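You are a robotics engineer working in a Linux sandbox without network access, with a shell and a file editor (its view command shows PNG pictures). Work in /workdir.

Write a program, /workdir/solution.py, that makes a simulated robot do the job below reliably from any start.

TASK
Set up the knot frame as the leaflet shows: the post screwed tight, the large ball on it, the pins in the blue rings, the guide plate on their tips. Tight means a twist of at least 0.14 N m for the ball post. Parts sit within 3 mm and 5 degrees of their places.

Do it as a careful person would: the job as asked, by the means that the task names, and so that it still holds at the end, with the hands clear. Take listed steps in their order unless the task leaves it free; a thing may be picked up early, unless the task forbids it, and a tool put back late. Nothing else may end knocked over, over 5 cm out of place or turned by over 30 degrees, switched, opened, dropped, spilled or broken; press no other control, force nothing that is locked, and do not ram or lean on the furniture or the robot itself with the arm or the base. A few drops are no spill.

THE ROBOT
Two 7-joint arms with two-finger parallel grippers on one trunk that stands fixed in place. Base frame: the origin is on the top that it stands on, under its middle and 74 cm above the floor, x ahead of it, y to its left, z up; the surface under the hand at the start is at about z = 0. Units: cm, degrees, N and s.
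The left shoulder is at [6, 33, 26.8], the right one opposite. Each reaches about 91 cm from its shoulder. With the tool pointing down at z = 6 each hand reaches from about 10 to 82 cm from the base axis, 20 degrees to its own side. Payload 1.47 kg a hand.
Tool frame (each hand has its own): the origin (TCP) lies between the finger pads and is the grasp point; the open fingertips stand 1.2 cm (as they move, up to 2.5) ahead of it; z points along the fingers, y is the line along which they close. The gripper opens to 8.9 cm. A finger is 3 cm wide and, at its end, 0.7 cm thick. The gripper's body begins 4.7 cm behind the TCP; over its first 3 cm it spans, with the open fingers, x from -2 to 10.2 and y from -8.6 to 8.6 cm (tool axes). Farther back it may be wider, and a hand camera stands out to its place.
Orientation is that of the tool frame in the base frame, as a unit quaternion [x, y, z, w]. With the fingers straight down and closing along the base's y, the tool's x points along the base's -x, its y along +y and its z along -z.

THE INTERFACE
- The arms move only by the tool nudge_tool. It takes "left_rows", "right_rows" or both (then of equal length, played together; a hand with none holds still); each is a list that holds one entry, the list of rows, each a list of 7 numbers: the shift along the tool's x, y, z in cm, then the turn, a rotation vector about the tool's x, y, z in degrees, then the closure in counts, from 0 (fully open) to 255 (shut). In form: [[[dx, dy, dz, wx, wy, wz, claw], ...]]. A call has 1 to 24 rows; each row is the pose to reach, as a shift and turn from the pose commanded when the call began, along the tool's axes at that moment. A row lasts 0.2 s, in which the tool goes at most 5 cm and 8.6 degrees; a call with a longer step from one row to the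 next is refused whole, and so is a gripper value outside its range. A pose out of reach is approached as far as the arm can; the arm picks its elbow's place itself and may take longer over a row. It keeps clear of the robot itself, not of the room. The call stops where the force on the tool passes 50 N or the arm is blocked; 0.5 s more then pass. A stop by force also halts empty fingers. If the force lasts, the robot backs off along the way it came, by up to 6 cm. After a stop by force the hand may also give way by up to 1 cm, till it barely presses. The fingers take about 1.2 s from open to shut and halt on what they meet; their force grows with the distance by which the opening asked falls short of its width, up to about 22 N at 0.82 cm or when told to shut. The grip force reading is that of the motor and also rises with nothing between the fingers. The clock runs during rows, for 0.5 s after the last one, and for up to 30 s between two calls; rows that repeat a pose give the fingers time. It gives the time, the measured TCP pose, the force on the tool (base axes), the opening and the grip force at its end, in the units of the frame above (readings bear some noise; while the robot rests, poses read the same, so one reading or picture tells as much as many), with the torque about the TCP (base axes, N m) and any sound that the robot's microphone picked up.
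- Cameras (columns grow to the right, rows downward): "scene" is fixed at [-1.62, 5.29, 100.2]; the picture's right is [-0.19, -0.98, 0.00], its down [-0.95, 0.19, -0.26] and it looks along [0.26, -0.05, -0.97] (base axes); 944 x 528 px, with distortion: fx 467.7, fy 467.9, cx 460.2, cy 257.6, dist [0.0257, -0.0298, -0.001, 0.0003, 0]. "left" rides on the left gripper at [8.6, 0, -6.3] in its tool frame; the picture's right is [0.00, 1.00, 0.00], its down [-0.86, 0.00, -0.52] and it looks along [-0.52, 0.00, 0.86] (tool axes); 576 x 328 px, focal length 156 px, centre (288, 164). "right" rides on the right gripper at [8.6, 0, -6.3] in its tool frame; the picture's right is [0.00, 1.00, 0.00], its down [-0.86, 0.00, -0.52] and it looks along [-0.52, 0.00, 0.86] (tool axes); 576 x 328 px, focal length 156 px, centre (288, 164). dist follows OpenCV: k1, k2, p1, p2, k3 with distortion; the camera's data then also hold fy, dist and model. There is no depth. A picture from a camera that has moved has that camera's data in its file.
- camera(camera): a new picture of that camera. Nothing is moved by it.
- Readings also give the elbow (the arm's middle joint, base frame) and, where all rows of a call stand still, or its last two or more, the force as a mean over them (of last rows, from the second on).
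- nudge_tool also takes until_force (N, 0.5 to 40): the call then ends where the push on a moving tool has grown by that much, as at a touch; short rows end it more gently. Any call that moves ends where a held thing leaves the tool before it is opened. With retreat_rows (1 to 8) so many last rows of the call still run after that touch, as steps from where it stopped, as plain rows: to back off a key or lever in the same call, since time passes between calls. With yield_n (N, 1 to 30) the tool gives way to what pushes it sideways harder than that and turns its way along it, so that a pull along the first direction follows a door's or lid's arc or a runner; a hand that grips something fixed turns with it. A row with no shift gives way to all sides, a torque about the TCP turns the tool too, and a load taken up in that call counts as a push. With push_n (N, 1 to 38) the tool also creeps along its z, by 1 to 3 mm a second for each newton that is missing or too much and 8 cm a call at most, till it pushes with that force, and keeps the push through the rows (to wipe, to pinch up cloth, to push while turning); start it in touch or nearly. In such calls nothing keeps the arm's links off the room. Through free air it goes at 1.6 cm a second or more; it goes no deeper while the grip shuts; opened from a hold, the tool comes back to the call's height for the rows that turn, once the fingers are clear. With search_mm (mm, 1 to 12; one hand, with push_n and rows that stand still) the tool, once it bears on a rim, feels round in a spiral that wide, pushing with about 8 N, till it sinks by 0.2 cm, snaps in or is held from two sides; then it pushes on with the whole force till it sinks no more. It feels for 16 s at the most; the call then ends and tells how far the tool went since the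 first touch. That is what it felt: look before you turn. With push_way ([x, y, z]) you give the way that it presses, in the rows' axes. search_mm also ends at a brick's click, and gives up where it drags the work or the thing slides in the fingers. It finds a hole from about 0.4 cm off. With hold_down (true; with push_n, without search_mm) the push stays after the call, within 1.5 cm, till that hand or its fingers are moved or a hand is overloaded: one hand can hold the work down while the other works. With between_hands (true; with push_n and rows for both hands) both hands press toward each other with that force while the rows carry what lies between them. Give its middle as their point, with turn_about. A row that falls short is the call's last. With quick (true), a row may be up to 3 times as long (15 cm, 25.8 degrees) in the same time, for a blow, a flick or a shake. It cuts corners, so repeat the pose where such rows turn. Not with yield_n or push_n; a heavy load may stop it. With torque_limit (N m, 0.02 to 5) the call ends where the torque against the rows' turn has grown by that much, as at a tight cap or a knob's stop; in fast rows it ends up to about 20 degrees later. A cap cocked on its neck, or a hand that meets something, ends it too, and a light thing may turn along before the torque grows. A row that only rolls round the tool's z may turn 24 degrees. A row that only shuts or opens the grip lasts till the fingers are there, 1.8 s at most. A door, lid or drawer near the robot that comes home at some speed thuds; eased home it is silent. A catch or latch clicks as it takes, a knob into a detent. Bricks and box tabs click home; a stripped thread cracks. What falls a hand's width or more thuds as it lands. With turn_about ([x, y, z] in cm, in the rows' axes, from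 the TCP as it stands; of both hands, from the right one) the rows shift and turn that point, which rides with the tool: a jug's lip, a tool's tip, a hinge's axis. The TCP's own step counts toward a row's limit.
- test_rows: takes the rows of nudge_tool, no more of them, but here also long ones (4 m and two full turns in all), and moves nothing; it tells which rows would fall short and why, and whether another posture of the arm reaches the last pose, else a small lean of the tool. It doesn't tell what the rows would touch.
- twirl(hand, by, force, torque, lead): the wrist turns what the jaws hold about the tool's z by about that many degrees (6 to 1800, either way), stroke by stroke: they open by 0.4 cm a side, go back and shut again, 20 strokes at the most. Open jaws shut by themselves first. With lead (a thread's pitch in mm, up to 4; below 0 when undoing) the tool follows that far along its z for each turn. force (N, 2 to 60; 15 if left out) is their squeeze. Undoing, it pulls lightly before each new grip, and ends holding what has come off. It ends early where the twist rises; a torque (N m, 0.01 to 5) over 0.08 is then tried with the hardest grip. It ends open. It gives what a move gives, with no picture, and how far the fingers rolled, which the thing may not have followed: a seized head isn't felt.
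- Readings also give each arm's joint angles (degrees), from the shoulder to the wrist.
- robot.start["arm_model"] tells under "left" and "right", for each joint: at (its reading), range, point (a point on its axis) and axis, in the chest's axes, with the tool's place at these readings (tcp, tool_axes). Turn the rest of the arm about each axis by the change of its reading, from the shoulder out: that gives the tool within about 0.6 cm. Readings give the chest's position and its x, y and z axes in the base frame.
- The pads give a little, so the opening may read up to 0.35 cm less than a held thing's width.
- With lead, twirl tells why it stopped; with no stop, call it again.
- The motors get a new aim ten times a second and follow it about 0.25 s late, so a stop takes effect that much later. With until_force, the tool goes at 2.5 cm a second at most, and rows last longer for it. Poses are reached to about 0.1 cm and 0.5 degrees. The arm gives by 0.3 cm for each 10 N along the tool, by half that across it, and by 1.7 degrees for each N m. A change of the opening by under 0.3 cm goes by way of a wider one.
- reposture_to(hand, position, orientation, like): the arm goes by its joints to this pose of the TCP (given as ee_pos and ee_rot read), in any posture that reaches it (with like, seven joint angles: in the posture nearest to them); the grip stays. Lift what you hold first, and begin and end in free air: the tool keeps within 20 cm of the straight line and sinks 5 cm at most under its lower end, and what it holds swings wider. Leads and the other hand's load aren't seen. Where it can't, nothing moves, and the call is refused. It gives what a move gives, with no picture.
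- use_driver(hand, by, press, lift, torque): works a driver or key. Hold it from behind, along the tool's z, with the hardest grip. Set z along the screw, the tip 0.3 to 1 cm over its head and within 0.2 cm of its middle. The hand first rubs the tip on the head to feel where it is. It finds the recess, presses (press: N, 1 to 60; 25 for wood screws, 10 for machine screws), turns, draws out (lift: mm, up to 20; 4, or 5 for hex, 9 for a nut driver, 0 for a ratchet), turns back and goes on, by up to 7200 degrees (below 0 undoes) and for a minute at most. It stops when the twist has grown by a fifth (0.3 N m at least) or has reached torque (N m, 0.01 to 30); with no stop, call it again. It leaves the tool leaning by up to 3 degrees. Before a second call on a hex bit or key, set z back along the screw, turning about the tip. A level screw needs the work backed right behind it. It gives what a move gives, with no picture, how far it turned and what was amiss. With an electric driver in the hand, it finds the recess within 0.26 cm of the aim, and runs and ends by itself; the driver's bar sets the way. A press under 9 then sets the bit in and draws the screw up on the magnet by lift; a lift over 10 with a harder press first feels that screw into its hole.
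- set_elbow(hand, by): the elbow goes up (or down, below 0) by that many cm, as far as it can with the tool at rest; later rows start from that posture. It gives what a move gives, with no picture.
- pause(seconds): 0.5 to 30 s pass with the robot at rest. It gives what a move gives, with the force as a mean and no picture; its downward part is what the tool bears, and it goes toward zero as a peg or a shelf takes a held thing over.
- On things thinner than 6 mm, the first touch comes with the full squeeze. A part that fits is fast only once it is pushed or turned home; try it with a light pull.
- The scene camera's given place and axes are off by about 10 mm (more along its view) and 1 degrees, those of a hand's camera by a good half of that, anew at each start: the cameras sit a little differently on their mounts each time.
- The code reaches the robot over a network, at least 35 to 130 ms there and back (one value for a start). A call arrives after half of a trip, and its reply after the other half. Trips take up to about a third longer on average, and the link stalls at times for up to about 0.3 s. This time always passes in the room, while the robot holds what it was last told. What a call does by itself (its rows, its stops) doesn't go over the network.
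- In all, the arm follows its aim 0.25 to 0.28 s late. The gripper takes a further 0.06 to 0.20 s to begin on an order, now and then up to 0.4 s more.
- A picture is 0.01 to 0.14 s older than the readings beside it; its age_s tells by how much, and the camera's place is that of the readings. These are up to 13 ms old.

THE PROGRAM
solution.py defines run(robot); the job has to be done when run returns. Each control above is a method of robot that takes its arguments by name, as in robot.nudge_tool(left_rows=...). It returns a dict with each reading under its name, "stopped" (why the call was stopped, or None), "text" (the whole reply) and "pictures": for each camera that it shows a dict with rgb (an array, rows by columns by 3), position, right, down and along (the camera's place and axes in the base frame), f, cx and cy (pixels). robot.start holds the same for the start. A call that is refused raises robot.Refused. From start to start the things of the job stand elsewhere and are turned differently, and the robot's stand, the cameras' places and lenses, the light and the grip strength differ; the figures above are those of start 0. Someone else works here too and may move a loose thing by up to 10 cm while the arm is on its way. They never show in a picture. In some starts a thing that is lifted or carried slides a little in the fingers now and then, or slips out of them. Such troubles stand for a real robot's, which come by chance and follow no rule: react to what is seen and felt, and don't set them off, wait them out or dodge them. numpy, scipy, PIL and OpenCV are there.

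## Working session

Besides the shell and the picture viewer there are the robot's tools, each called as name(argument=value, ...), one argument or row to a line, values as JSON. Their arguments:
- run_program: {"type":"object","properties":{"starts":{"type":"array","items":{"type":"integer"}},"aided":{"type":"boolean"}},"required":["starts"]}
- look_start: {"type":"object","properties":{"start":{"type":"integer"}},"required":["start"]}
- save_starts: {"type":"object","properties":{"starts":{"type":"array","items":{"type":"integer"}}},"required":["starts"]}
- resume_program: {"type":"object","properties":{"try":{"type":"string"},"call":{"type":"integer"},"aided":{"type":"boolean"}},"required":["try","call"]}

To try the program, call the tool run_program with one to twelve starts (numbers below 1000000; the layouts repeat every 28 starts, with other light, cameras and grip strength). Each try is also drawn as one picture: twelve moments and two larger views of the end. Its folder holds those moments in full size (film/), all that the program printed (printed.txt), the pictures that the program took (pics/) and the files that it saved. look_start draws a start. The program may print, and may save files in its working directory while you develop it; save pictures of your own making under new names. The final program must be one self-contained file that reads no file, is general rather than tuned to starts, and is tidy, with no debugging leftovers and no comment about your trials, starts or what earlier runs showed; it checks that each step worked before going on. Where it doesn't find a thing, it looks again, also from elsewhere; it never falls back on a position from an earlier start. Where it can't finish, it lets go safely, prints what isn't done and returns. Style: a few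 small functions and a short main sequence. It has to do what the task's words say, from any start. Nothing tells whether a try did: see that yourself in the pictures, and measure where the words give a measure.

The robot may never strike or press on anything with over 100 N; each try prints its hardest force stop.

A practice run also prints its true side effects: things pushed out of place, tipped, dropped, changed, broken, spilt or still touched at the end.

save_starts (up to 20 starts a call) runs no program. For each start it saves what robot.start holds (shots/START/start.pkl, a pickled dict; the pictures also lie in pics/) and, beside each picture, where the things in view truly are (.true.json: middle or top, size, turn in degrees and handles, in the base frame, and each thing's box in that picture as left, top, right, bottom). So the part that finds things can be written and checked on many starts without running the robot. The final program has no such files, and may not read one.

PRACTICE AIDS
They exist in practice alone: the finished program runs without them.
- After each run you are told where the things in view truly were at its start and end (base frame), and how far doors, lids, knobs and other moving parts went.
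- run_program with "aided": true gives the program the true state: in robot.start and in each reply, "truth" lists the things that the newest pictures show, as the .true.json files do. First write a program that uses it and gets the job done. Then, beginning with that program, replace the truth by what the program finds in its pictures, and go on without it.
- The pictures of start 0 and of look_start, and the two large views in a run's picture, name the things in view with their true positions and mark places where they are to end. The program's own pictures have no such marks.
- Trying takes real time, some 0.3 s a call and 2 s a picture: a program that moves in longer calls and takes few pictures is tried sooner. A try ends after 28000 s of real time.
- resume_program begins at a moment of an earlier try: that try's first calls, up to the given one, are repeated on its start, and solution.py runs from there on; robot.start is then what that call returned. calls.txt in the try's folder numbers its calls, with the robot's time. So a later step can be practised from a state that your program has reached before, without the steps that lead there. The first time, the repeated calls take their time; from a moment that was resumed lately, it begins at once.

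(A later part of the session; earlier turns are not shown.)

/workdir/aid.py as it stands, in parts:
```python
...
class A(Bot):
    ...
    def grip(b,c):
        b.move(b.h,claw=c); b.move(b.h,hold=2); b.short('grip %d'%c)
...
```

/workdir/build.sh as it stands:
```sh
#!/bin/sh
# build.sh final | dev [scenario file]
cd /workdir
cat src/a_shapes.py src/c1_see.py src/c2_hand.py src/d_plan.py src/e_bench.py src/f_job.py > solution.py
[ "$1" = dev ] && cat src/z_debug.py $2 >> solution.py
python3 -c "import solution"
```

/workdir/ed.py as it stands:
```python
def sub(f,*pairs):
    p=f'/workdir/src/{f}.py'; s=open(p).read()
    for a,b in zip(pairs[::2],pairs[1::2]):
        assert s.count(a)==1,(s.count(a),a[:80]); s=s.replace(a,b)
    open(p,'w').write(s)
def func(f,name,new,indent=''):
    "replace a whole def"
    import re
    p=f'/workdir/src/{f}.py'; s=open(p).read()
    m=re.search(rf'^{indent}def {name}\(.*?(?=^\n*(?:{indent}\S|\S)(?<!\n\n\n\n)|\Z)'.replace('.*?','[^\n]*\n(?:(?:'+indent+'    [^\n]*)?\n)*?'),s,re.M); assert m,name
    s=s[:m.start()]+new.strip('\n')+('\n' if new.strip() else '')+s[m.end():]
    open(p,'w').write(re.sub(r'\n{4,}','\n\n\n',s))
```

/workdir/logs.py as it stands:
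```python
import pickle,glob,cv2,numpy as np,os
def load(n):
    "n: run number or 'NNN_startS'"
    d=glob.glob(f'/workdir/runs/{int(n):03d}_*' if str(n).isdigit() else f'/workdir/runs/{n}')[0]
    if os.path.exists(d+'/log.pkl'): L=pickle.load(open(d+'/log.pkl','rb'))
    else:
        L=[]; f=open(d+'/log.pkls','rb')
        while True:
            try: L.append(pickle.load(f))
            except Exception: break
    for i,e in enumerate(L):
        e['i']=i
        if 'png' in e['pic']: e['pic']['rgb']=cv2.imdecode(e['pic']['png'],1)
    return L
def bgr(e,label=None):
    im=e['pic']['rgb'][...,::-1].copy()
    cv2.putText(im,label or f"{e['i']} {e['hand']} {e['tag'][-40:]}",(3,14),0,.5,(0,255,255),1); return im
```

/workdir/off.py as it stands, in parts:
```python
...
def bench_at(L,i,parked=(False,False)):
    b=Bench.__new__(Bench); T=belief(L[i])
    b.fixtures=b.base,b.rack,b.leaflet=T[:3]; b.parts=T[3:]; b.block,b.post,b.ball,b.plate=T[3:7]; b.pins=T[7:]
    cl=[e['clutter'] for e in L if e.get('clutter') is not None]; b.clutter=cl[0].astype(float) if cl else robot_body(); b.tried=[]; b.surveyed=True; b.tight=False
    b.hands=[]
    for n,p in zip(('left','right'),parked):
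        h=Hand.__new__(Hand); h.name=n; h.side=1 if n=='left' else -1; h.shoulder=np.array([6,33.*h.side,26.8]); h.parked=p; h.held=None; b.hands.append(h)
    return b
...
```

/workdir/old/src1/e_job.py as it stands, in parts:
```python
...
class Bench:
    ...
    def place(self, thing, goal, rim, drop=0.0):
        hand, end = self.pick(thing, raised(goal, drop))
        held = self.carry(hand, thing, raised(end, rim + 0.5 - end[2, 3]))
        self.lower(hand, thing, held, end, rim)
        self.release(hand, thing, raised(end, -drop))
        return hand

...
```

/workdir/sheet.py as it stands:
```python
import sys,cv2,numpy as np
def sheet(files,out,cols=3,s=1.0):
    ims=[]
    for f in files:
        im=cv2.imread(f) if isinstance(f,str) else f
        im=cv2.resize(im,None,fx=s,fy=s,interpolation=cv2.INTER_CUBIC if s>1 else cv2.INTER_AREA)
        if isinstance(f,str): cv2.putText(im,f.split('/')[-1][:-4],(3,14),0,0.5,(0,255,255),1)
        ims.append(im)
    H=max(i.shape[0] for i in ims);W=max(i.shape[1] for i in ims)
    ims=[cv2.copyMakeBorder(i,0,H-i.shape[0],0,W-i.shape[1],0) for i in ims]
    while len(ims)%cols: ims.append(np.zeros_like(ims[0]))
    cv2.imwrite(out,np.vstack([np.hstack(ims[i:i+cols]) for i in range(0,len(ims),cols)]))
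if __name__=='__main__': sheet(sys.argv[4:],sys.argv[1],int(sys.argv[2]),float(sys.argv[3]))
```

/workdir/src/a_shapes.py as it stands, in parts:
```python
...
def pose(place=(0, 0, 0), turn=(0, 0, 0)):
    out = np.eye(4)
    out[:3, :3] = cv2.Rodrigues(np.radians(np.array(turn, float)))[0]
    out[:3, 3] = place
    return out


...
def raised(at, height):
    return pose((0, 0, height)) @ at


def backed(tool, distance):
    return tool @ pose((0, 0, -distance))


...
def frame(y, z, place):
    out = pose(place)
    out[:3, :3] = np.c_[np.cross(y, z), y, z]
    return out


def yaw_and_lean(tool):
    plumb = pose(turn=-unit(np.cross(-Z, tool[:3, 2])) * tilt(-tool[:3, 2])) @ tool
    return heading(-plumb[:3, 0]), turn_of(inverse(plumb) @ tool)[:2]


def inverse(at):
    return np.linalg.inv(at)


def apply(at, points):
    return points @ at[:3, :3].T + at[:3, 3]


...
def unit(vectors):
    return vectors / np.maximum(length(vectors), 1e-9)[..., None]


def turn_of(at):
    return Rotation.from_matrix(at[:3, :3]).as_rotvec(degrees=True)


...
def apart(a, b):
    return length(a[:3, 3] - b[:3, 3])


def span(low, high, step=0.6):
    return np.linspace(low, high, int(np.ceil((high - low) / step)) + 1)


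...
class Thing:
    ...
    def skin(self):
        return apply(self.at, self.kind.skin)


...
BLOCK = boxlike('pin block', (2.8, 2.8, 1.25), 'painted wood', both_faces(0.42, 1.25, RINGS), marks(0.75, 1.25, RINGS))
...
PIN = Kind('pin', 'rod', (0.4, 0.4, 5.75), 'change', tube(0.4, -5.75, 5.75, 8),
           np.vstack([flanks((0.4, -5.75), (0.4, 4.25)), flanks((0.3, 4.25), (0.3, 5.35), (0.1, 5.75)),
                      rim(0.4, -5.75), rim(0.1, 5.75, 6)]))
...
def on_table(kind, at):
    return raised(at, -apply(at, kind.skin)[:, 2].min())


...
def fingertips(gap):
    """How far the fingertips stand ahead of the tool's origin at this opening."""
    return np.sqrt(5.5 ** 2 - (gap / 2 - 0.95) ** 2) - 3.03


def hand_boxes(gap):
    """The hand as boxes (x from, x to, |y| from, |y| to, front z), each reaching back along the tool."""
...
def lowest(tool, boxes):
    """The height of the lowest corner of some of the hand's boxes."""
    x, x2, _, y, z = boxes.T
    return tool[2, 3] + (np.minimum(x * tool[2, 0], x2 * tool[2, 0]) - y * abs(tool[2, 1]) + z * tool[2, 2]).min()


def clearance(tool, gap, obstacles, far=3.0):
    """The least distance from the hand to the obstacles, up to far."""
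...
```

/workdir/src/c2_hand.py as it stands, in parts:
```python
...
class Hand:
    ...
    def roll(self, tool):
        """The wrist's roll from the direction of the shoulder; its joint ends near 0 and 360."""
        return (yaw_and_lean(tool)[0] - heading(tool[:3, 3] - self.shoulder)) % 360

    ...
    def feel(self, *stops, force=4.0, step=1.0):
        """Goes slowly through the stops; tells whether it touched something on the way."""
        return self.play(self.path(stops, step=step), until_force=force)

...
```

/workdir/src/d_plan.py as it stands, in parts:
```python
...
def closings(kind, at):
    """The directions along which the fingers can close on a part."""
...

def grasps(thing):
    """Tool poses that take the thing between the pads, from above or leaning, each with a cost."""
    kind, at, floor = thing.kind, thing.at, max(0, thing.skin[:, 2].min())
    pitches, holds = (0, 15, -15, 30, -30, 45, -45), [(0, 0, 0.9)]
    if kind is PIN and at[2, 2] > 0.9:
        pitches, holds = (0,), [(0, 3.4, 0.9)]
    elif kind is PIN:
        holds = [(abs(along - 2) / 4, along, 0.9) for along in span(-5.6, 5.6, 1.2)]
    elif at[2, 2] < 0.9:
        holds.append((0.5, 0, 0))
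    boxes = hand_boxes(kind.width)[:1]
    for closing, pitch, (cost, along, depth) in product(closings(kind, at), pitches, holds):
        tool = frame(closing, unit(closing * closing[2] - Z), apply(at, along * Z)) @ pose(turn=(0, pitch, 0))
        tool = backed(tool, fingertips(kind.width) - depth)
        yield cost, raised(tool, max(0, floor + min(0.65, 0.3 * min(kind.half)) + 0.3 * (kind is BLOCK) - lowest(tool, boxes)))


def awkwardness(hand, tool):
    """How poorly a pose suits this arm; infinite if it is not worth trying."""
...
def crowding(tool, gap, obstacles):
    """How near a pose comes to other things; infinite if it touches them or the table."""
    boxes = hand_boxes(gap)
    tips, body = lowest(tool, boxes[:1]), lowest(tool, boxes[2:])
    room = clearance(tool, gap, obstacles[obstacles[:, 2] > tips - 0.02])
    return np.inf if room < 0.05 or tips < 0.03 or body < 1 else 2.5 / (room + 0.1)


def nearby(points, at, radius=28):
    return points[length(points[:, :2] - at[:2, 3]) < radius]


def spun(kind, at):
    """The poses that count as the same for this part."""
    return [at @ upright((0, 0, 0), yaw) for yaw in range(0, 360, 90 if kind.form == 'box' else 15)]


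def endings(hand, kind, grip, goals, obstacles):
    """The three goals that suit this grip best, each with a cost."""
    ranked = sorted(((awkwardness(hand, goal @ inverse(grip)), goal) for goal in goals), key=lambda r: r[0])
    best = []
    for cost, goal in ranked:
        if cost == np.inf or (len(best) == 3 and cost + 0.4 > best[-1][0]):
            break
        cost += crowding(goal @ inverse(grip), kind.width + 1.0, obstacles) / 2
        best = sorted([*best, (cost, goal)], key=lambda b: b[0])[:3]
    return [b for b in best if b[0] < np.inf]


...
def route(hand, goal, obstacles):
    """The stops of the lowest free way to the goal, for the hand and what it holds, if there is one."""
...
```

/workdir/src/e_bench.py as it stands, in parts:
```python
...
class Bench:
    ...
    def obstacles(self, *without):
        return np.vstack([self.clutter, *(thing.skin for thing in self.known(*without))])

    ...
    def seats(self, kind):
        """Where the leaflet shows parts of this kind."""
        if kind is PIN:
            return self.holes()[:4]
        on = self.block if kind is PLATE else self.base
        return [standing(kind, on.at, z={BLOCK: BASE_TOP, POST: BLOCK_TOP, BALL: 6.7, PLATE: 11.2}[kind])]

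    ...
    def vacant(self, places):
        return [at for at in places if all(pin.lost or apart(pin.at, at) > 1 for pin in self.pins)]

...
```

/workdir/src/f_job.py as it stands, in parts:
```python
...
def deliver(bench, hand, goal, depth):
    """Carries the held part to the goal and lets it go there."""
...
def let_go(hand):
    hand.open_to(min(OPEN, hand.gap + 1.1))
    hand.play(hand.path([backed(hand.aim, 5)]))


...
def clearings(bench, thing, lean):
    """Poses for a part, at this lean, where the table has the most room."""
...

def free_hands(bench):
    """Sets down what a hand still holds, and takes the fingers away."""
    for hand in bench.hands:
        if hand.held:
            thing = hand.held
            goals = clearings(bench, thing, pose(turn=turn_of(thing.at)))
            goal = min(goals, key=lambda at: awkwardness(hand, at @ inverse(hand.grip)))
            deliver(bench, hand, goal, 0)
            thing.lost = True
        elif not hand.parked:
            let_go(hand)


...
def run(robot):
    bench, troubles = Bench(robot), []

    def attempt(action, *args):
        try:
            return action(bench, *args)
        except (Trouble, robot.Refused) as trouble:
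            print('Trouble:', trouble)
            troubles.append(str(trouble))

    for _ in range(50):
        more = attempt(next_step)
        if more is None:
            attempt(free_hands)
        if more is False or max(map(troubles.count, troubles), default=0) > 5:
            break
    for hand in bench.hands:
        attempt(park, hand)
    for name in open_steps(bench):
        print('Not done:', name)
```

View /workdir/v/a.png

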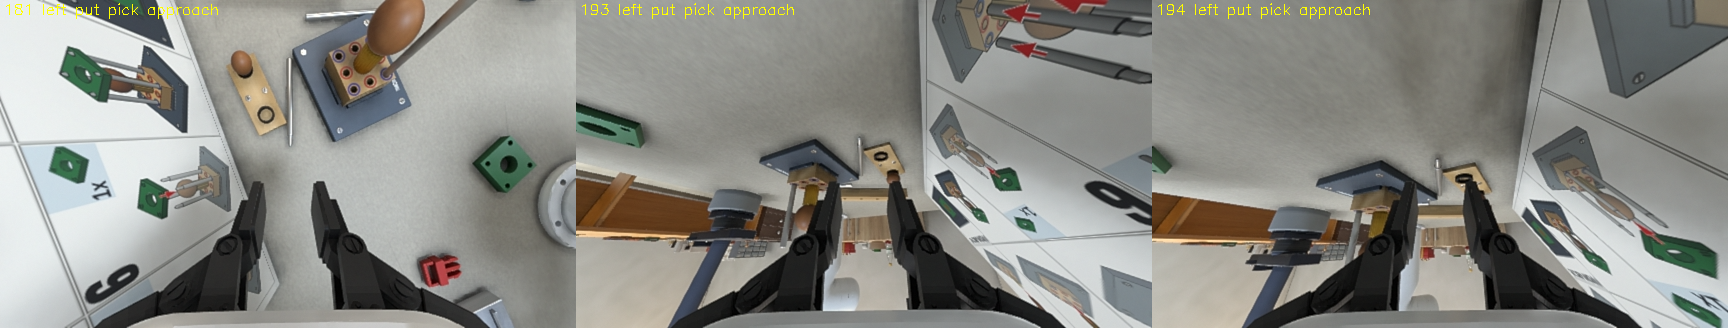

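```bash
cd /workdir && cat > t21.py <<'E'
from off import *
L=load('018_start9')
b=bench_at(L,68); e=L[68]; print(e['tag'],e['tool'][:3,3])
h=b.hands[0]
q=Rotation.from_matrix(e['tool'][:3,:3]).as_quat()
h.reply={'left_ee_pos':e['tool'][:3,3],'left_ee_rot':q,'left_finger_gap':e['gap'],'left_joint angles':[0]*6+[h.roll(e['tool'])-180]}
h.aim=h.tool
pin=min(b.pins,key=lambda p:apart(p.at,h.tool)); h.held=pin; h.grip=inverse(h.tool)@pin.at
print(pin.at.round(2),h.grip.round(2))
ob=b.obstacles(pin)
print('room',clearance(h.tool,h.gap,ob))
goals=[g for at in b.vacant(b.seats(PIN)) for g in spun(PIN,raised(at,1.2))]
for c,g in endings(h,PIN,h.grip,goals,nearby(ob,goals[0],34)):
    T=raised(g,3.8)@inverse(h.grip); print(c,g[:3,3],T[:3,3],yaw_and_lean(T),clearance(T,h.gap,ob),route(h,T,ob) is not None)
    print([round(clearance(raised(T,z),h.gap,ob),1) for z in range(0,30,3)])
print([round(clearance(raised(h.tool,z),h.gap,ob),1) for z in range(0,40,3)])
E
python3 t21.py; sed -n 60,66p runs/018_start9/dbg.txt | cut -c1-150
```

```text
deliver deliver look_at_grip [ 12.01 -16.49   4.86]
[[  0.     0.81  -0.59  14.85]
 [ -0.     0.59   0.81 -20.4 ]
 [  1.     0.     0.     2.34]
 [  0.     0.     0.     1.  ]] [[ 0.26  0.   -0.97  4.01]
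 [ 0.   -1.    0.    0.  ]
 [-0.97 -0.   -0.26  3.68]
 [ 0.    0.    0.    1.  ]]
room 3.0
5.729189219400881 [26.3  -8.97  8.15] [28.08 -7.21 16.79] (np.float64(-135.36054811947457), array([ -0.  , -74.89])) -2.155095294432212 False
[np.float64(-2.2), np.float64(-1.2), np.float64(1.0), np.float64(2.5), np.float64(3.0), np.float64(3.0), np.float64(3.0), np.float64(3.0), np.float64(3.0), np.float64(3.0)]
5.765023367171479 [30.3  -9.    8.15] [31.57 -6.83 16.79] (np.float64(-120.36054811947459), array([ -0.  , -74.89])) 3.0 True
[np.float64(3.0), np.float64(3.0), np.float64(3.0), np.float64(3.0), np.float64(3.0), np.float64(3.0), np.float64(3.0), np.float64(3.0), np.float64(3.0), np.float64(3.0)]
5.783666125888968 [ 26.27 -12.97   8.15] [ 23.76 -12.95  16.79] (np.float64(-0.3605481194745454), array([ -0.  , -74.89])) 3.0 True
[np.float64(3.0), np.float64(3.0), np.float64(3.0), np.float64(3.0), np.float64(3.0), np.float64(3.0), np.float64(3.0), np.float64(3.0), np.float64(3.0), np.float64(3.0)]
[np.float64(3.0), np.float64(3.0), np.float64(3.0), np.float64(3.0), np.float64(3.0), np.float64(3.0), np.float64(3.0), np.float64(3.0), np.float64(3.0), np.float64(3.0), np.float64(3.0), np.float64(3.0), np.float64(3.0), np.float64(3.0)]
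[616 v64]     unreachable left 1 15.16 -22.34 10.80 99 [-0.  0.]
[616 v64]     unreachable left 1 17.18 -18.82 10.80 102 [-0. -0.]
[621 v65]     unreachable left 1 14.78 -16.59 10.80 -8 [0. 0.]
[621 v65]     unreachable left 1 16.69 -13.19 14.80 -5 [-0.  0.]
[621 v65]     unreachable left 1 19.56 -8.12 18.80 1 [0. 0.]
[621 v65]     signs 0.05 0.04 
[621 v65]   locate pin True [0.88] 14.98 -20.81 0.40 tilt 90 err 0.08 -0.41 0.00 tilt 90.0/90 head 127/-144.0 0.2s
```

```bash
cd /workdir
python3 - <<'E'
from ed import *
func('d_plan','grasps','''
def grasps(thing):
    """Tool poses that take the thing between the pads, from above or leaning, each with a cost."""
    kind, at, floor = thing.kind, thing.at, max(0, thing.skin[:, 2].min())
    pitches, holds, lying = (0, 15, -15, 30, -30, 45, -45), [(0, 0, 0.9)], kind is PIN and at[2, 2] < 0.9
    if lying:
        holds = [(abs(along - 2) / 4, along, 0.9) for along in span(-4.8, 3.6, 1.2)]
    elif kind is PIN:
        pitches, holds = (0,), [(0, 3.4, 0.9)]
    elif at[2, 2] < 0.9:
        holds.append((0.5, 0, 0))
    boxes = hand_boxes(kind.width)[:1]
    for closing, pitch, (cost, along, depth) in product(closings(kind, at), pitches, holds):
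        tool = frame(closing, unit(closing * closing[2] - Z), apply(at, along * Z)) @ pose(turn=(0, pitch, 0))
        tool = tool @ pose((1.5 * np.sign(pitch) * lying, 0, depth * (not lying or not pitch) - fingertips(kind.width)))
        yield cost, raised(tool, max(0, floor + min(0.65, 0.3 * min(kind.half)) + 0.3 * (kind is BLOCK) - lowest(tool, boxes)))
''')
sub('d_plan',"        cost += crowding(goal @ inverse(grip), kind.width + 1.0, obstacles) / 2\n","        cost += max(crowding(raised(goal, height) @ inverse(grip), kind.width + 1.0, obstacles) for height in (0, 2, 4)) / 2\n")
func('f_job','free_hands','''
def set_down(bench):
    """Takes what a hand still holds to a clear place."""
    for hand in bench.hands:
        thing = hand.held
        if thing:
            goals = clearings(bench, thing, pose(turn=turn_of(thing.at))) or [thing.at]
            deliver(bench, hand, min(goals, key=lambda at: awkwardness(hand, at @ inverse(hand.grip))), 0)
            thing.lost = True


def free_hands(bench):
    """Takes the fingers away; what they hold even now is first lowered till it rests."""
    for hand in bench.hands:
        if hand.held:
            hand.held.lost = True
            hand.feel(raised(hand.aim, -hand.held.skin[:, 2].min()))
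        if not hand.parked:
            let_go(hand)
''')
sub('f_job',"            attempt(free_hands)\n","            attempt(set_down)\n            attempt(free_hands)\n")
E
cat > t22.py <<'E'
from off import *
for tl in (90,70,110):
  t=Thing(PIN,on_table(PIN,pose((30,0,0),(0,tl,0))),False)
  for c,g in list(grasps(t))[:56:8]:
    P=apply(inverse(g)@t.at,np.outer(span(-5.75,5.75,.05),Z)); ins=(abs(P[:,0])<1.5)&(P[:,2]<fingertips(.8))
    print(tl,yaw_and_lean(g)[1].round(),g[:3,3].round(2),round(lowest(g,hand_boxes(.8)[:1]),2),span(-5.75,5.75,.05)[ins][[0,-1]].round(1) if ins.any() else None)
E
python3 t22.py
```

```text
90 [0. 0.] [25.2   0.    2.56] 0.12 [-5.8 -3.4]
90 [0. 0.] [33.6   0.    2.56] 0.12 [2.2 5.1]
90 [ 0. 15.] [31.73  0.    3.15] 0.39 None
90 [  0. -15.] [32.32  0.    3.15] 0.39 None
90 [ 0. 30.] [30.37  0.    3.27] 0.38 None
90 [  0. -30.] [29.48  0.    3.27] 0.38 None
90 [ 0. 45.] [29.02  0.    3.19] 0.36 None
70 [0. 0.] [25.49  0.    2.56] 0.12 [-5.8 -3.2]
70 [0. 0.] [33.38  0.    5.12] 2.67 [2.1 5.2]
70 [ 0. 15.] [31.58  0.    5.96] 3.2 None
70 [  0. -15.] [32.23  0.    5.6 ] 2.84 [1.6 4.5]
70 [ 0. 30.] [30.35  0.    5.36] 2.47 None
70 [  0. -30.] [29.51  0.    5.  ] 2.11 None
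70 [ 0. 45.] [29.12  0.    4.57] 1.74 None
110 [0. 0.] [25.49  0.    5.53] 3.08 [-5.8 -3.2]
110 [0. 0.] [33.38  0.    2.65] 0.21 [2.1 5.2]
110 [ 0. 15.] [31.58  0.    4.22] 1.46 [-0.4  2.5]
110 [  0. -15.] [32.23  0.    4.58] 1.82 None
110 [ 0. 30.] [30.35  0.    5.05] 2.16 None
110 [  0. -30.] [29.51  0.    5.41] 2.52 None
110 [ 0. 45.] [29.12  0.    5.69] 2.87 None
```

```bash
cd /workdir && python3 - <<'E'
from ed import *
sub('d_plan','''        tool = frame(closing, unit(closing * closing[2] - Z), apply(at, along * Z)) @ pose(turn=(0, pitch, 0))
        tool = tool @ pose((1.5 * np.sign(pitch) * lying, 0, depth * (not lying or not pitch) - fingertips(kind.width)))
''','''        tool = frame(closing, unit(closing * closing[2] - Z), apply(at, along * Z)) @ pose((0, 0, depth * lying), (0, pitch, 0))
        tool = backed(tool, fingertips(kind.width)) @ pose(1.5 * np.sign(pitch) * X if lying else depth * Z)
''')
E
python3 t22.py | head -14; ./build.sh dev
```

```text
90 [0. 0.] [25.2   0.    2.56] 0.12 [-5.8 -3.4]
90 [0. 0.] [33.6   0.    2.56] 0.12 [2.2 5.1]
90 [ 0. 15.] [31.73  0.    2.88] 0.12 [1.6 2.6]
90 [  0. -15.] [32.32  0.    2.88] 0.12 [1.5 2.5]
90 [ 0. 30.] [30.37  0.    3.01] 0.12 [0.1 0.6]
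90 [  0. -30.] [29.48  0.    3.01] 0.12 [-0.7 -0.2]
90 [ 0. 45.] [29.02  0.    2.94] 0.12 [-1.8 -1.5]
70 [0. 0.] [25.49  0.    2.56] 0.12 [-5.8 -3.2]
70 [0. 0.] [33.38  0.    5.12] 2.67 [2.1 5.2]
70 [ 0. 15.] [31.58  0.    5.06] 2.3 [1.1 2.8]
70 [  0. -15.] [32.23  0.    4.7 ] 1.94 [1.3 4.2]
70 [ 0. 30.] [30.35  0.    4.46] 1.57 [-0.5  1.2]
70 [  0. -30.] [29.51  0.    4.1 ] 1.21 [-1.  2.]
70 [ 0. 45.] [29.12  0.    3.67] 0.84 [-2.3 -0.1]
```

run_program(
  starts=[8,10,12,14,17,19,21,22,25,27],
  aided=true,
)

```text
start 8: the program ran to its end; ended at 821 s after 431 calls; force stops 0; side effects: none; picture: runs/019_start8/film.png
truly, at the start (base frame, cm): pin block middle [17.5, 18.7, 1.3], turned -30.0 degrees; large core ball middle [15.2, 26.8, 1.9], turned -70.0 degrees; frame pin middle [21.5, -9.2, 6.2], turned 90.0 degrees; frame pin middle [25.0, -11.1, 6.2], turned 90.0 degrees; frame pin middle [28.6, -12.9, 6.2], turned 90.0 degrees; frame pin middle [32.1, -14.8, 6.2], turned 90.0 degrees; guide plate middle [34.5, 28.1, 0.5], turned -81.0 degrees; ball post middle [4.5, 8.8, 1.6], turned -152.0 degrees; spindle cap middle [38.8, 34.0, 0.9], turned -90.0 degrees; knot frame leaflet middle [51.7, -4.9, 13.3], turned -101.0 degrees; thumb nut middle [32.8, 35.0, 0.8], turned -90.0 degrees; short post middle [32.1, 43.7, 3.1], turned 96.0 degrees; green bobbin middle [40.3, 48.5, 2.2], turned 90.0 degrees; small core ball middle [35.3, -2.9, 2.1], turned 90.0 degrees; red buckle tongue middle [22.9, 32.2, 0.7], turned -10.0 degrees; bobbin spindle middle [39.8, 57.4, 4.2], turned 90.0 degrees
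truly, at the end (base frame, cm): pin block middle [23.3, 4.0, 2.5], turned -90.0 degrees; large core ball middle [23.3, 4.0, 8.6], turned -94.0 degrees; frame pin middle [21.2, 2.0, 7.0], turned 78.0 degrees; frame pin middle [21.3, 6.1, 7.0], turned 32.0 degrees; frame pin middle [25.3, 2.0, 7.0], turned 122.0 degrees; frame pin middle [25.3, 6.0, 7.0], turned 121.0 degrees; guide plate middle [23.3, 4.1, 11.7], turned -90.0 degrees; ball post middle [23.3, 4.0, 5.3], turned 150.0 degrees; bobbin spindle middle [39.8, 62.6, 4.2], turned 90.0 degrees; long post middle [32.0, 78.5, 3.1], turned -95.0 degrees; cuff loom bed middle [25.4, 60.0, 2.1], turned -90.0 degrees; orange bobbin middle [40.3, 71.5, 2.2], turned 90.0 degrees; green bobbin middle [40.3, 48.5, 2.2], turned 90.0 degrees; cuff loom leaflet middle [58.6, 60.0, 13.3], turned -90.0 degrees; short post middle [32.1, 43.7, 3.1], turned 96.0 degrees

start 10: the program ran to its end; ended at 794 s after 448 calls; force stops 0; side effects: none; picture: runs/019_start10/film.png
truly, at the start (base frame, cm): pin block middle [13.4, -2.2, 1.3], turned 46.0 degrees; large core ball middle [14.1, 9.0, 1.9], turned 12.0 degrees; frame pin middle [26.5, -9.2, 6.2], turned 90.0 degrees; frame pin middle [30.0, -11.1, 6.2], turned 90.0 degrees; frame pin middle [33.6, -12.9, 6.2], turned 90.0 degrees; frame pin middle [37.1, -14.8, 6.2], turned 90.0 degrees; guide plate middle [36.7, 16.3, 0.5], turned -162.0 degrees; ball post middle [23.7, 15.3, 1.6], turned 59.0 degrees; spindle cap middle [43.8, 34.0, 0.9], turned -90.0 degrees; thumb nut middle [37.8, 35.0, 0.8], turned -90.0 degrees; knot frame leaflet middle [57.1, -5.2, 13.3], turned -99.0 degrees; small core ball middle [40.3, -2.9, 2.1],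 turned 90.0 degrees; red buckle tongue middle [27.9, 32.2, 0.7], turned -10.0 degrees; short post middle [37.1, 43.6, 3.1], turned 96.0 degrees; green bobbin middle [45.3, 48.5, 2.2], turned 90.0 degrees
truly, at the end (base frame, cm): pin block middle [28.3, 4.0, 2.5], turned 0.0 degrees; large core ball middle [14.1, 9.0, 1.9], turned 12.0 degrees; frame pin middle [26.5, -9.2, 6.2], turned 90.0 degrees; frame pin middle [30.0, -11.1, 6.2], turned 90.0 degrees; frame pin middle [33.6, -12.9, 6.2], turned 90.0 degrees; frame pin middle [37.1, -14.8, 6.2], turned 90.0 degrees; guide plate middle [36.7, 16.3, 0.5], turned -162.0 degrees; ball post middle [16.1, -6.0, 1.6], turned -115.0 degrees; cuff loom bed middle [30.4, 60.0, 2.1], turned -90.0 degrees; long post middle [37.0, 78.5, 3.1], turned -95.0 degrees; bobbin spindle middle [44.8, 62.6, 4.2], turned 90.0 degrees; orange bobbin middle [45.3, 71.5, 2.2], turned 90.0 degrees; bobbin spindle middle [44.8, 57.4, 4.2], turned 90.0 degrees; green bobbin middle [45.3, 48.5, 2.2], turned 90.0 degrees; short post middle [37.1, 43.6, 3.1], turned 96.0 degrees

start 12: the program ran to its end; ended at 773 s after 354 calls; force stops 0; side effects: none; picture: runs/019_start12/film.png
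truly, at the start (base frame, cm): pin block middle [19.2, -17.1, 1.3], turned 71.0 degrees; large core ball middle [38.1, -32.8, 1.9], turned 73.0 degrees; frame pin middle [26.5, -19.2, 6.2], turned 90.0 degrees; frame pin middle [30.0, -21.1, 6.2], turned 90.0 degrees; frame pin middle [33.6, -22.9, 6.2], turned 90.0 degrees; frame pin middle [37.1, -24.8, 6.2], turned 90.0 degrees; guide plate middle [28.8, 7.3, 0.5], turned 5.0 degrees; knot frame leaflet middle [58.1, -5.0, 13.3], turned -89.0 degrees; small core ball middle [40.3, -12.9, 2.1], turned 90.0 degrees; spindle cap middle [43.8, 24.0, 0.9], turned -90.0 degrees; thumb nut middle [37.8, 25.0, 0.8], turned -90.0 degrees; red buckle tongue middle [27.9, 22.2, 0.7], turned -10.0 degrees
truly, at the end (base frame, cm): pin block middle [28.3, -6.0, 2.5], turned 180.0 degrees; large core ball middle [28.3, -6.0, 8.6], turned 83.0 degrees; frame pin middle [26.3, -4.0, 7.0], turned 168.0 degrees; frame pin middle [26.3, -8.0, 7.0], turned -147.0 degrees; frame pin middle [30.3, -4.0, 7.0], turned 122.0 degrees; frame pin middle [30.3, -8.0, 7.0], turned 123.0 degrees; guide plate middle [28.3, -6.0, 11.7], turned 0.0 degrees; ball post middle [28.3, -6.0, 5.3], turned 133.0 degrees; long post middle [37.0, 68.5, 3.1], turned -95.0 degrees; orange bobbin middle [45.3, 61.5, 2.2], turned 90.0 degrees; cuff loom bed middle [30.4, 50.0, 2.1], turned -90.0 degrees; bobbin spindle middle [44.8, 52.6, 4.2], turned 90.0 degrees; bobbin spindle middle [44.8, 47.4, 4.2], turned 90.0 degrees; white sample bracelet middle [29.4, 97.3, 0.9], turned -58.0 degrees

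start 14: the program ran to its end; ended at 926 s after 454 calls; force stops 0; side effects: none; picture: runs/019_start14/film.png
truly, at the start (base frame, cm): pin block middle [20.3, 9.4, 1.3], turned 178.0 degrees; large core ball middle [26.3, -6.7, 3.1], turned 49.0 degrees; frame pin middle [26.5, -14.2, 6.2], turned 90.0 degrees; frame pin middle [30.0, -16.0, 6.2], turned 90.0 degrees; frame pin middle [33.6, -17.9, 6.2], turned 90.0 degrees; frame pin middle [37.1, -19.8, 6.2], turned 90.0 degrees; guide plate middle [38.3, 13.2, 0.5], turned -156.0 degrees; ball post middle [41.5, 25.0, 1.6], turned 25.0 degrees; knot frame leaflet middle [58.9, 3.0, 13.3], turned -101.0 degrees; small core ball middle [40.3, -7.9, 2.1], turned 90.0 degrees; spindle cap middle [43.8, 29.0, 0.9], turned -90.0 degrees; thumb nut middle [37.8, 30.0, 0.8], turned -90.0 degrees; red buckle tongue middle [27.9, 27.2, 0.7], turned -10.0 degrees; short post middle [37.1, 38.7, 3.1], turned 96.0 degrees; green bobbin middle [45.3, 43.5, 2.2], turned 90.0 degrees
truly, at the end (base frame, cm): pin block middle [28.3, -1.0, 2.5], turned -180.0 degrees; large core ball middle [28.3, -1.0, 8.6], turned -23.0 degrees; frame pin middle [26.3, -3.0, 7.0], turned 77.0 degrees; frame pin middle [26.3, 1.0, 7.0], turned 32.0 degrees; frame pin middle [30.3, -3.0, 7.0], turned 123.0 degrees; frame pin middle [30.3, 1.0, 7.0], turned 123.0 degrees; guide plate middle [28.3, -1.0, 11.7], turned -180.0 degrees; ball post middle [28.3, -1.0, 5.3], turned -90.0 degrees; long post middle [37.0, 73.5, 3.1], turned -95.0 degrees; cuff loom bed middle [30.4, 55.0, 2.1], turned -90.0 degrees; orange bobbin middle [45.3, 66.5, 2.2], turned 90.0 degrees; bobbin spindle middle [44.8, 57.6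, 4.2], turned 90.0 degrees; bobbin spindle middle [44.8, 52.4, 4.2], turned 90.0 degrees

start 17: the program ran to its end; ended at 1110 s after 526 calls; force stops 0; side effects: none; picture: runs/019_start17/film.png
truly, at the start (base frame, cm): pin block middle [8.0, 9.8, 1.3], turned 136.0 degrees; large core ball middle [20.7, -23.9, 1.9], turned 104.0 degrees; frame pin middle [21.5, -19.2, 6.2], turned 90.0 degrees; frame pin middle [25.0, -21.1, 6.2], turned 90.0 degrees; frame pin middle [28.6, -22.9, 6.2], turned 90.0 degrees; frame pin middle [32.1, -24.8, 6.2], turned 90.0 degrees; guide plate middle [12.2, -12.1, 0.5], turned 34.0 degrees; ball post middle [27.0, 12.2, 1.6], turned 57.0 degrees; knot frame leaflet middle [56.0, 0.6, 13.3], turned -90.0 degrees; small core ball middle [35.3, -12.9, 2.1], turned 90.0 degrees; spindle cap middle [38.8, 24.0, 0.9], turned -90.0 degrees; thumb nut middle [32.8, 25.0, 0.8], turned -90.0 degrees
truly, at the end (base frame, cm): pin block middle [23.3, -6.0, 2.5], turned 90.0 degrees; large core ball middle [23.3, -6.0, 8.6], turned -94.0 degrees; frame pin middle [21.3, -4.0, 7.0], turned 77.0 degrees; frame pin middle [21.3, -8.0, 7.0], turned 33.0 degrees; frame pin middle [25.3, -4.0, 7.0], turned 132.0 degrees; frame pin middle [25.3, -8.0, 7.0], turned 141.0 degrees; guide plate middle [23.3, -6.0, 11.7], turned 91.0 degrees; ball post middle [23.3, -6.0, 5.3], turned 26.0 degrees; long post middle [32.0, 68.5, 3.1], turned -95.0 degrees; orange bobbin middle [40.3, 61.5, 2.2], turned 90.0 degrees; bobbin spindle middle [39.8, 52.6, 4.2], turned 90.0 degrees; cuff loom bed middle [25.4, 50.0, 2.1], turned -90.0 degrees; bobbin spindle middle [39.8, 47.4, 4.2], turned 90.0 degrees; white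 sample bracelet middle [24.4, 97.3, 0.9], turned -58.0 degrees

start 19: the program ran to its end; ended at 696 s after 320 calls; force stops 0; side effects: none; picture: runs/019_start19/film.png
truly, at the start (base frame, cm): pin block middle [18.5, 14.0, 1.3], turned -165.0 degrees; large core ball middle [38.5, -16.9, 1.9], turned -76.0 degrees; frame pin middle [21.5, -14.2, 6.2], turned 90.0 degrees; frame pin middle [25.0, -16.1, 6.2], turned 90.0 degrees; frame pin middle [28.6, -17.9, 6.2], turned 90.0 degrees; frame pin middle [32.1, -19.8, 6.2], turned 90.0 degrees; guide plate middle [12.5, -6.9, 0.5], turned 17.0 degrees; ball post middle [41.1, 15.9, 1.6], turned 5.0 degrees; knot frame leaflet middle [55.5, 7.2, 13.3], turned -94.0 degrees; small core ball middle [35.3, -7.9, 2.1], turned 90.0 degrees; spindle cap middle [38.8, 29.0, 0.9], turned -90.0 degrees; thumb nut middle [32.8, 30.0, 0.8], turned -90.0 degrees; red buckle tongue middle [22.9, 27.2, 0.7], turned -10.0 degrees; short post middle [32.1, 38.7, 3.1], turned 96.0 degrees; green bobbin middle [40.3, 43.5, 2.2], turned 90.0 degrees
truly, at the end (base frame, cm): pin block middle [23.3, -1.0, 2.5], turned 180.0 degrees; large core ball middle [23.3, -1.0, 8.6], turned -84.0 degrees; frame pin middle [21.3, -3.0, 7.0], turned 167.0 degrees; frame pin middle [21.3, 1.0, 7.0], turned -148.0 degrees; frame pin middle [25.3, -3.0, 7.0], turned 122.0 degrees; frame pin middle [25.3, 1.0, 7.0], turned 122.0 degrees; guide plate middle [23.4, -1.0, 11.7], turned 0.0 degrees; ball post middle [23.3, -1.0, 5.3], turned -74.0 degrees; long post middle [32.0, 73.5, 3.1], turned -95.0 degrees; orange bobbin middle [40.3, 66.5, 2.2], turned 90.0 degrees; bobbin spindle middle [39.8, 57.6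, 4.2], turned 90.0 degrees; cuff loom bed middle [25.4, 55.0, 2.1], turned -90.0 degrees; bobbin spindle middle [39.8, 52.4, 4.2], turned 90.0 degrees; cuff loom leaflet middle [58.6, 55.0, 13.3], turned -90.0 degrees; green bobbin middle [40.3, 43.5, 2.2], turned 90.0 degrees

start 21: the program ran to its end; ended at 689 s after 312 calls; force stops 0; side effects: none; picture: runs/019_start21/film.png
truly, at the start (base frame, cm): pin block middle [23.7, 22.9, 1.3], turned 132.0 degrees; frame pin middle [26.5, -9.2, 6.2], turned 90.0 degrees; frame pin middle [30.0, -11.0, 6.2], turned 90.0 degrees; frame pin middle [33.6, -12.9, 6.2], turned 90.0 degrees; frame pin middle [37.1, -14.8, 6.2], turned 90.0 degrees; guide plate middle [39.4, 15.6, 0.5], turned 34.0 degrees; ball post middle [40.9, -22.4, 1.6], turned 58.0 degrees; spindle cap middle [43.8, 34.0, 0.9], turned -90.0 degrees; thumb nut middle [37.8, 35.0, 0.8], turned -90.0 degrees; small core ball middle [40.3, -2.9, 2.1], turned 90.0 degrees; red buckle tongue middle [27.9, 32.2, 0.7], turned -10.0 degrees; knot frame leaflet middle [58.3, -3.0, 13.3], turned -85.0 degrees; short post middle [37.1, 43.7, 3.1], turned 96.0 degrees; green bobbin middle [45.3, 48.5, 2.2], turned 90.0 degrees; bobbin spindle middle [44.8, 57.4, 4.2], turned 90.0 degrees
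truly, at the end (base frame, cm): pin block middle [28.3, 4.0, 2.5], turned 90.0 degrees; large core ball middle [28.3, 4.0, 8.6], turned -49.0 degrees; frame pin middle [26.3, 6.0, 7.0], turned 168.0 degrees; frame pin middle [26.3, 2.0, 7.0], turned -148.0 degrees; frame pin middle [30.3, 6.0, 7.0], turned 122.0 degrees; frame pin middle [30.3, 2.0, 7.0], turned 123.0 degrees; guide plate middle [28.3, 4.1, 11.7], turned 0.0 degrees; ball post middle [28.3, 4.0, 5.3], turned 152.0 degrees; cuff loom bed middle [30.4, 60.0, 2.1], turned -90.0 degrees; long post middle [37.0, 78.5, 3.1], turned -95.0 degrees; bobbin spindle middle [44.8, 62.6, 4.2], turned 90.0 degrees; orange bobbin middle [45.3, 71.5, 2.2], turned 90.0 degrees; bobbin spindle middle [44.8, 57.4, 4.2], turned 90.0 degrees; green bobbin middle [45.3, 48.5, 2.2], turned 90.0 degrees; short post middle [37.1, 43.7, 3.1], turned 96.0 degrees

start 22: the program ran to its end; ended at 873 s after 431 calls; force stops 0; side effects: none; picture: runs/019_start22/film.png
truly, at the start (base frame, cm): pin block middle [17.4, 11.0, 1.3], turned -111.0 degrees; large core ball middle [29.6, 16.2, 1.9], turned 175.0 degrees; frame pin middle [16.5, -19.2, 6.2], turned 90.0 degrees; frame pin middle [20.0, -21.1, 6.2], turned 90.0 degrees; frame pin middle [23.6, -22.9, 6.2], turned 90.0 degrees; frame pin middle [27.1, -24.8, 6.2], turned 90.0 degrees; guide plate middle [5.0, -12.5, 0.5], turned 97.0 degrees; ball post middle [2.7, 7.5, 1.6], turned -95.0 degrees; knot frame leaflet middle [50.5, -3.8, 13.3], turned -100.0 degrees; small core ball middle [30.3, -12.9, 2.1], turned 90.0 degrees; spindle cap middle [33.8, 24.0, 0.9], turned -90.0 degrees; thumb nut middle [27.8, 25.0, 0.8], turned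 -90.0 degrees; red buckle tongue middle [17.9, 22.2, 0.7], turned -10.0 degrees
truly, at the end (base frame, cm): pin block middle [18.3, -6.0, 2.5], turned -90.0 degrees; large core ball middle [18.3, -6.0, 8.6], turned 177.0 degrees; frame pin middle [16.3, -4.0, 7.0], turned 63.0 degrees; frame pin middle [16.3, -8.0, 7.0], turned 33.0 degrees; frame pin middle [20.3, -4.0, 7.0], turned 123.0 degrees; frame pin middle [20.3, -8.0, 7.0], turned 89.0 degrees; guide plate middle [18.4, -6.1, 11.7], turned 180.0 degrees; ball post middle [18.3, -6.0, 5.3], turned -127.0 degrees; long post middle [27.0, 68.5, 3.1], turned -95.0 degrees; orange bobbin middle [35.3, 61.5, 2.2], turned 90.0 degrees; bobbin spindle middle [34.8, 52.6, 4.2], turned 90.0 degrees; bobbin spindle middle [34.8, 47.4, 4.2], turned 90.0 degrees; cuff loom bed middle [20.4, 50.0, 2.1], turned -90.0 degrees; cuff loom leaflet middle [53.7, 50.0, 13.3], turned -90.0 degrees

start 25: the program ran to its end; ended at 679 s after 310 calls; force stops 0; side effects: none; picture: runs/019_start25/film.png
truly, at the start (base frame, cm): pin block middle [14.2, 8.3, 1.3], turned -121.0 degrees; large core ball middle [8.7, -1.4, 1.9], turned -76.0 degrees; frame pin middle [26.5, -9.2, 6.2], turned 90.0 degrees; frame pin middle [30.0, -11.0, 6.2], turned 90.0 degrees; frame pin middle [33.6, -12.9, 6.2], turned 90.0 degrees; frame pin middle [37.1, -14.8, 6.2], turned 90.0 degrees; guide plate middle [37.2, 21.3, 0.5], turned 52.0 degrees; ball post middle [35.2, -7.3, 1.6], turned 88.0 degrees; knot frame leaflet middle [53.6, -5.5, 13.3], turned -91.0 degrees; small core ball middle [40.3, -2.9, 2.1], turned 90.0 degrees; spindle cap middle [43.8, 34.0, 0.9], turned -90.0 degrees; thumb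 nut middle [37.8, 35.0, 0.8], turned -90.0 degrees; red buckle tongue middle [27.9, 32.2, 0.7], turned -10.0 degrees; short post middle [37.1, 43.7, 3.1], turned 96.0 degrees; green bobbin middle [45.3, 48.5, 2.2], turned 90.0 degrees; bobbin spindle middle [44.8, 57.4, 4.2], turned 90.0 degrees
truly, at the end (base frame, cm): pin block middle [28.3, 4.0, 2.5], turned -180.0 degrees; large core ball middle [28.3, 4.0, 8.6], turned -109.0 degrees; frame pin middle [26.3, 2.0, 7.0], turned 168.0 degrees; frame pin middle [26.3, 6.0, 7.0], turned -147.0 degrees; frame pin middle [30.3, 2.0, 7.0], turned 123.0 degrees; frame pin middle [30.3, 6.0, 7.0], turned 123.0 degrees; guide plate middle [28.3, 4.0, 11.7], turned 0.0 degrees; ball post middle [28.3, 4.0, 5.3], turned 120.0 degrees; cuff loom bed middle [30.4, 60.0, 2.1], turned -90.0 degrees; long post middle [37.0, 78.5, 3.1], turned -95.0 degrees; bobbin spindle middle [44.8, 62.6, 4.2], turned 90.0 degrees; orange bobbin middle [45.3, 71.5, 2.2], turned 90.0 degrees; bobbin spindle middle [44.8, 57.4, 4.2], turned 90.0 degrees; green bobbin middle [45.3, 48.5, 2.2], turned 90.0 degrees; short post middle [37.1, 43.7, 3.1], turned 96.0 degrees

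start 27: the program ran to its end; ended at 897 s after 442 calls; force stops 0; side effects: none; picture: runs/019_start27/film.png
truly, at the start (base frame, cm): pin block middle [11.9, 20.7, 1.3], turned 1.0 degrees; large core ball middle [13.8, 3.8, 1.9], turned 99.0 degrees; frame pin middle [21.5, -14.2, 6.2], turned 90.0 degrees; frame pin middle [25.0, -16.1, 6.2], turned 90.0 degrees; frame pin middle [28.6, -17.9, 6.2], turned 90.0 degrees; frame pin middle [32.1, -19.8, 6.2], turned 90.0 degrees; guide plate middle [34.4, 14.2, 0.5], turned -112.0 degrees; ball post middle [37.0, -26.5, 1.6], turned 168.0 degrees; knot frame leaflet middle [50.9, -3.2, 13.3], turned -92.0 degrees; small core ball middle [35.3, -7.9, 2.1], turned 90.0 degrees; spindle cap middle [38.8, 29.0, 0.9], turned -90.0 degrees; thumb nut middle [32.8, 30.0, 0.8], turned -90.0 degrees; short post middle [32.1, 38.7, 3.1], turned 96.0 degrees; red buckle tongue middle [22.9, 27.2, 0.7], turned -10.0 degrees; green bobbin middle [40.3, 43.5, 2.2], turned 90.0 degrees; bobbin spindle middle [39.8, 52.4, 4.2], turned 90.0 degrees
truly, at the end (base frame, cm): pin block middle [23.3, -1.0, 2.5], turned -90.0 degrees; large core ball middle [23.3, -1.0, 8.6], turned 25.0 degrees; frame pin middle [21.2, -3.0, 7.0], turned 167.0 degrees; frame pin middle [21.3, 1.0, 7.0], turned -147.0 degrees; frame pin middle [25.3, -3.0, 7.0], turned 122.0 degrees; frame pin middle [25.3, 1.0, 7.0], turned 122.0 degrees; guide plate middle [23.3, -0.9, 11.7], turned -90.0 degrees; ball post middle [23.3, -1.0, 5.3], turned -134.0 degrees; long post middle [32.0, 73.5, 3.1], turned -95.0 degrees; orange bobbin middle [40.3, 66.5, 2.2], turned 90.0 degrees; bobbin spindle middle [39.8, 57.6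, 4.2], turned 90.0 degrees; cuff loom bed middle [25.4, 55.0, 2.1], turned -90.0 degrees; bobbin spindle middle [39.8, 52.4, 4.2], turned 90.0 degrees; cuff loom leaflet middle [58.6, 55.0, 13.3], turned -90.0 degrees; green bobbin middle [40.3, 43.5, 2.2], turned 90.0 degrees
```

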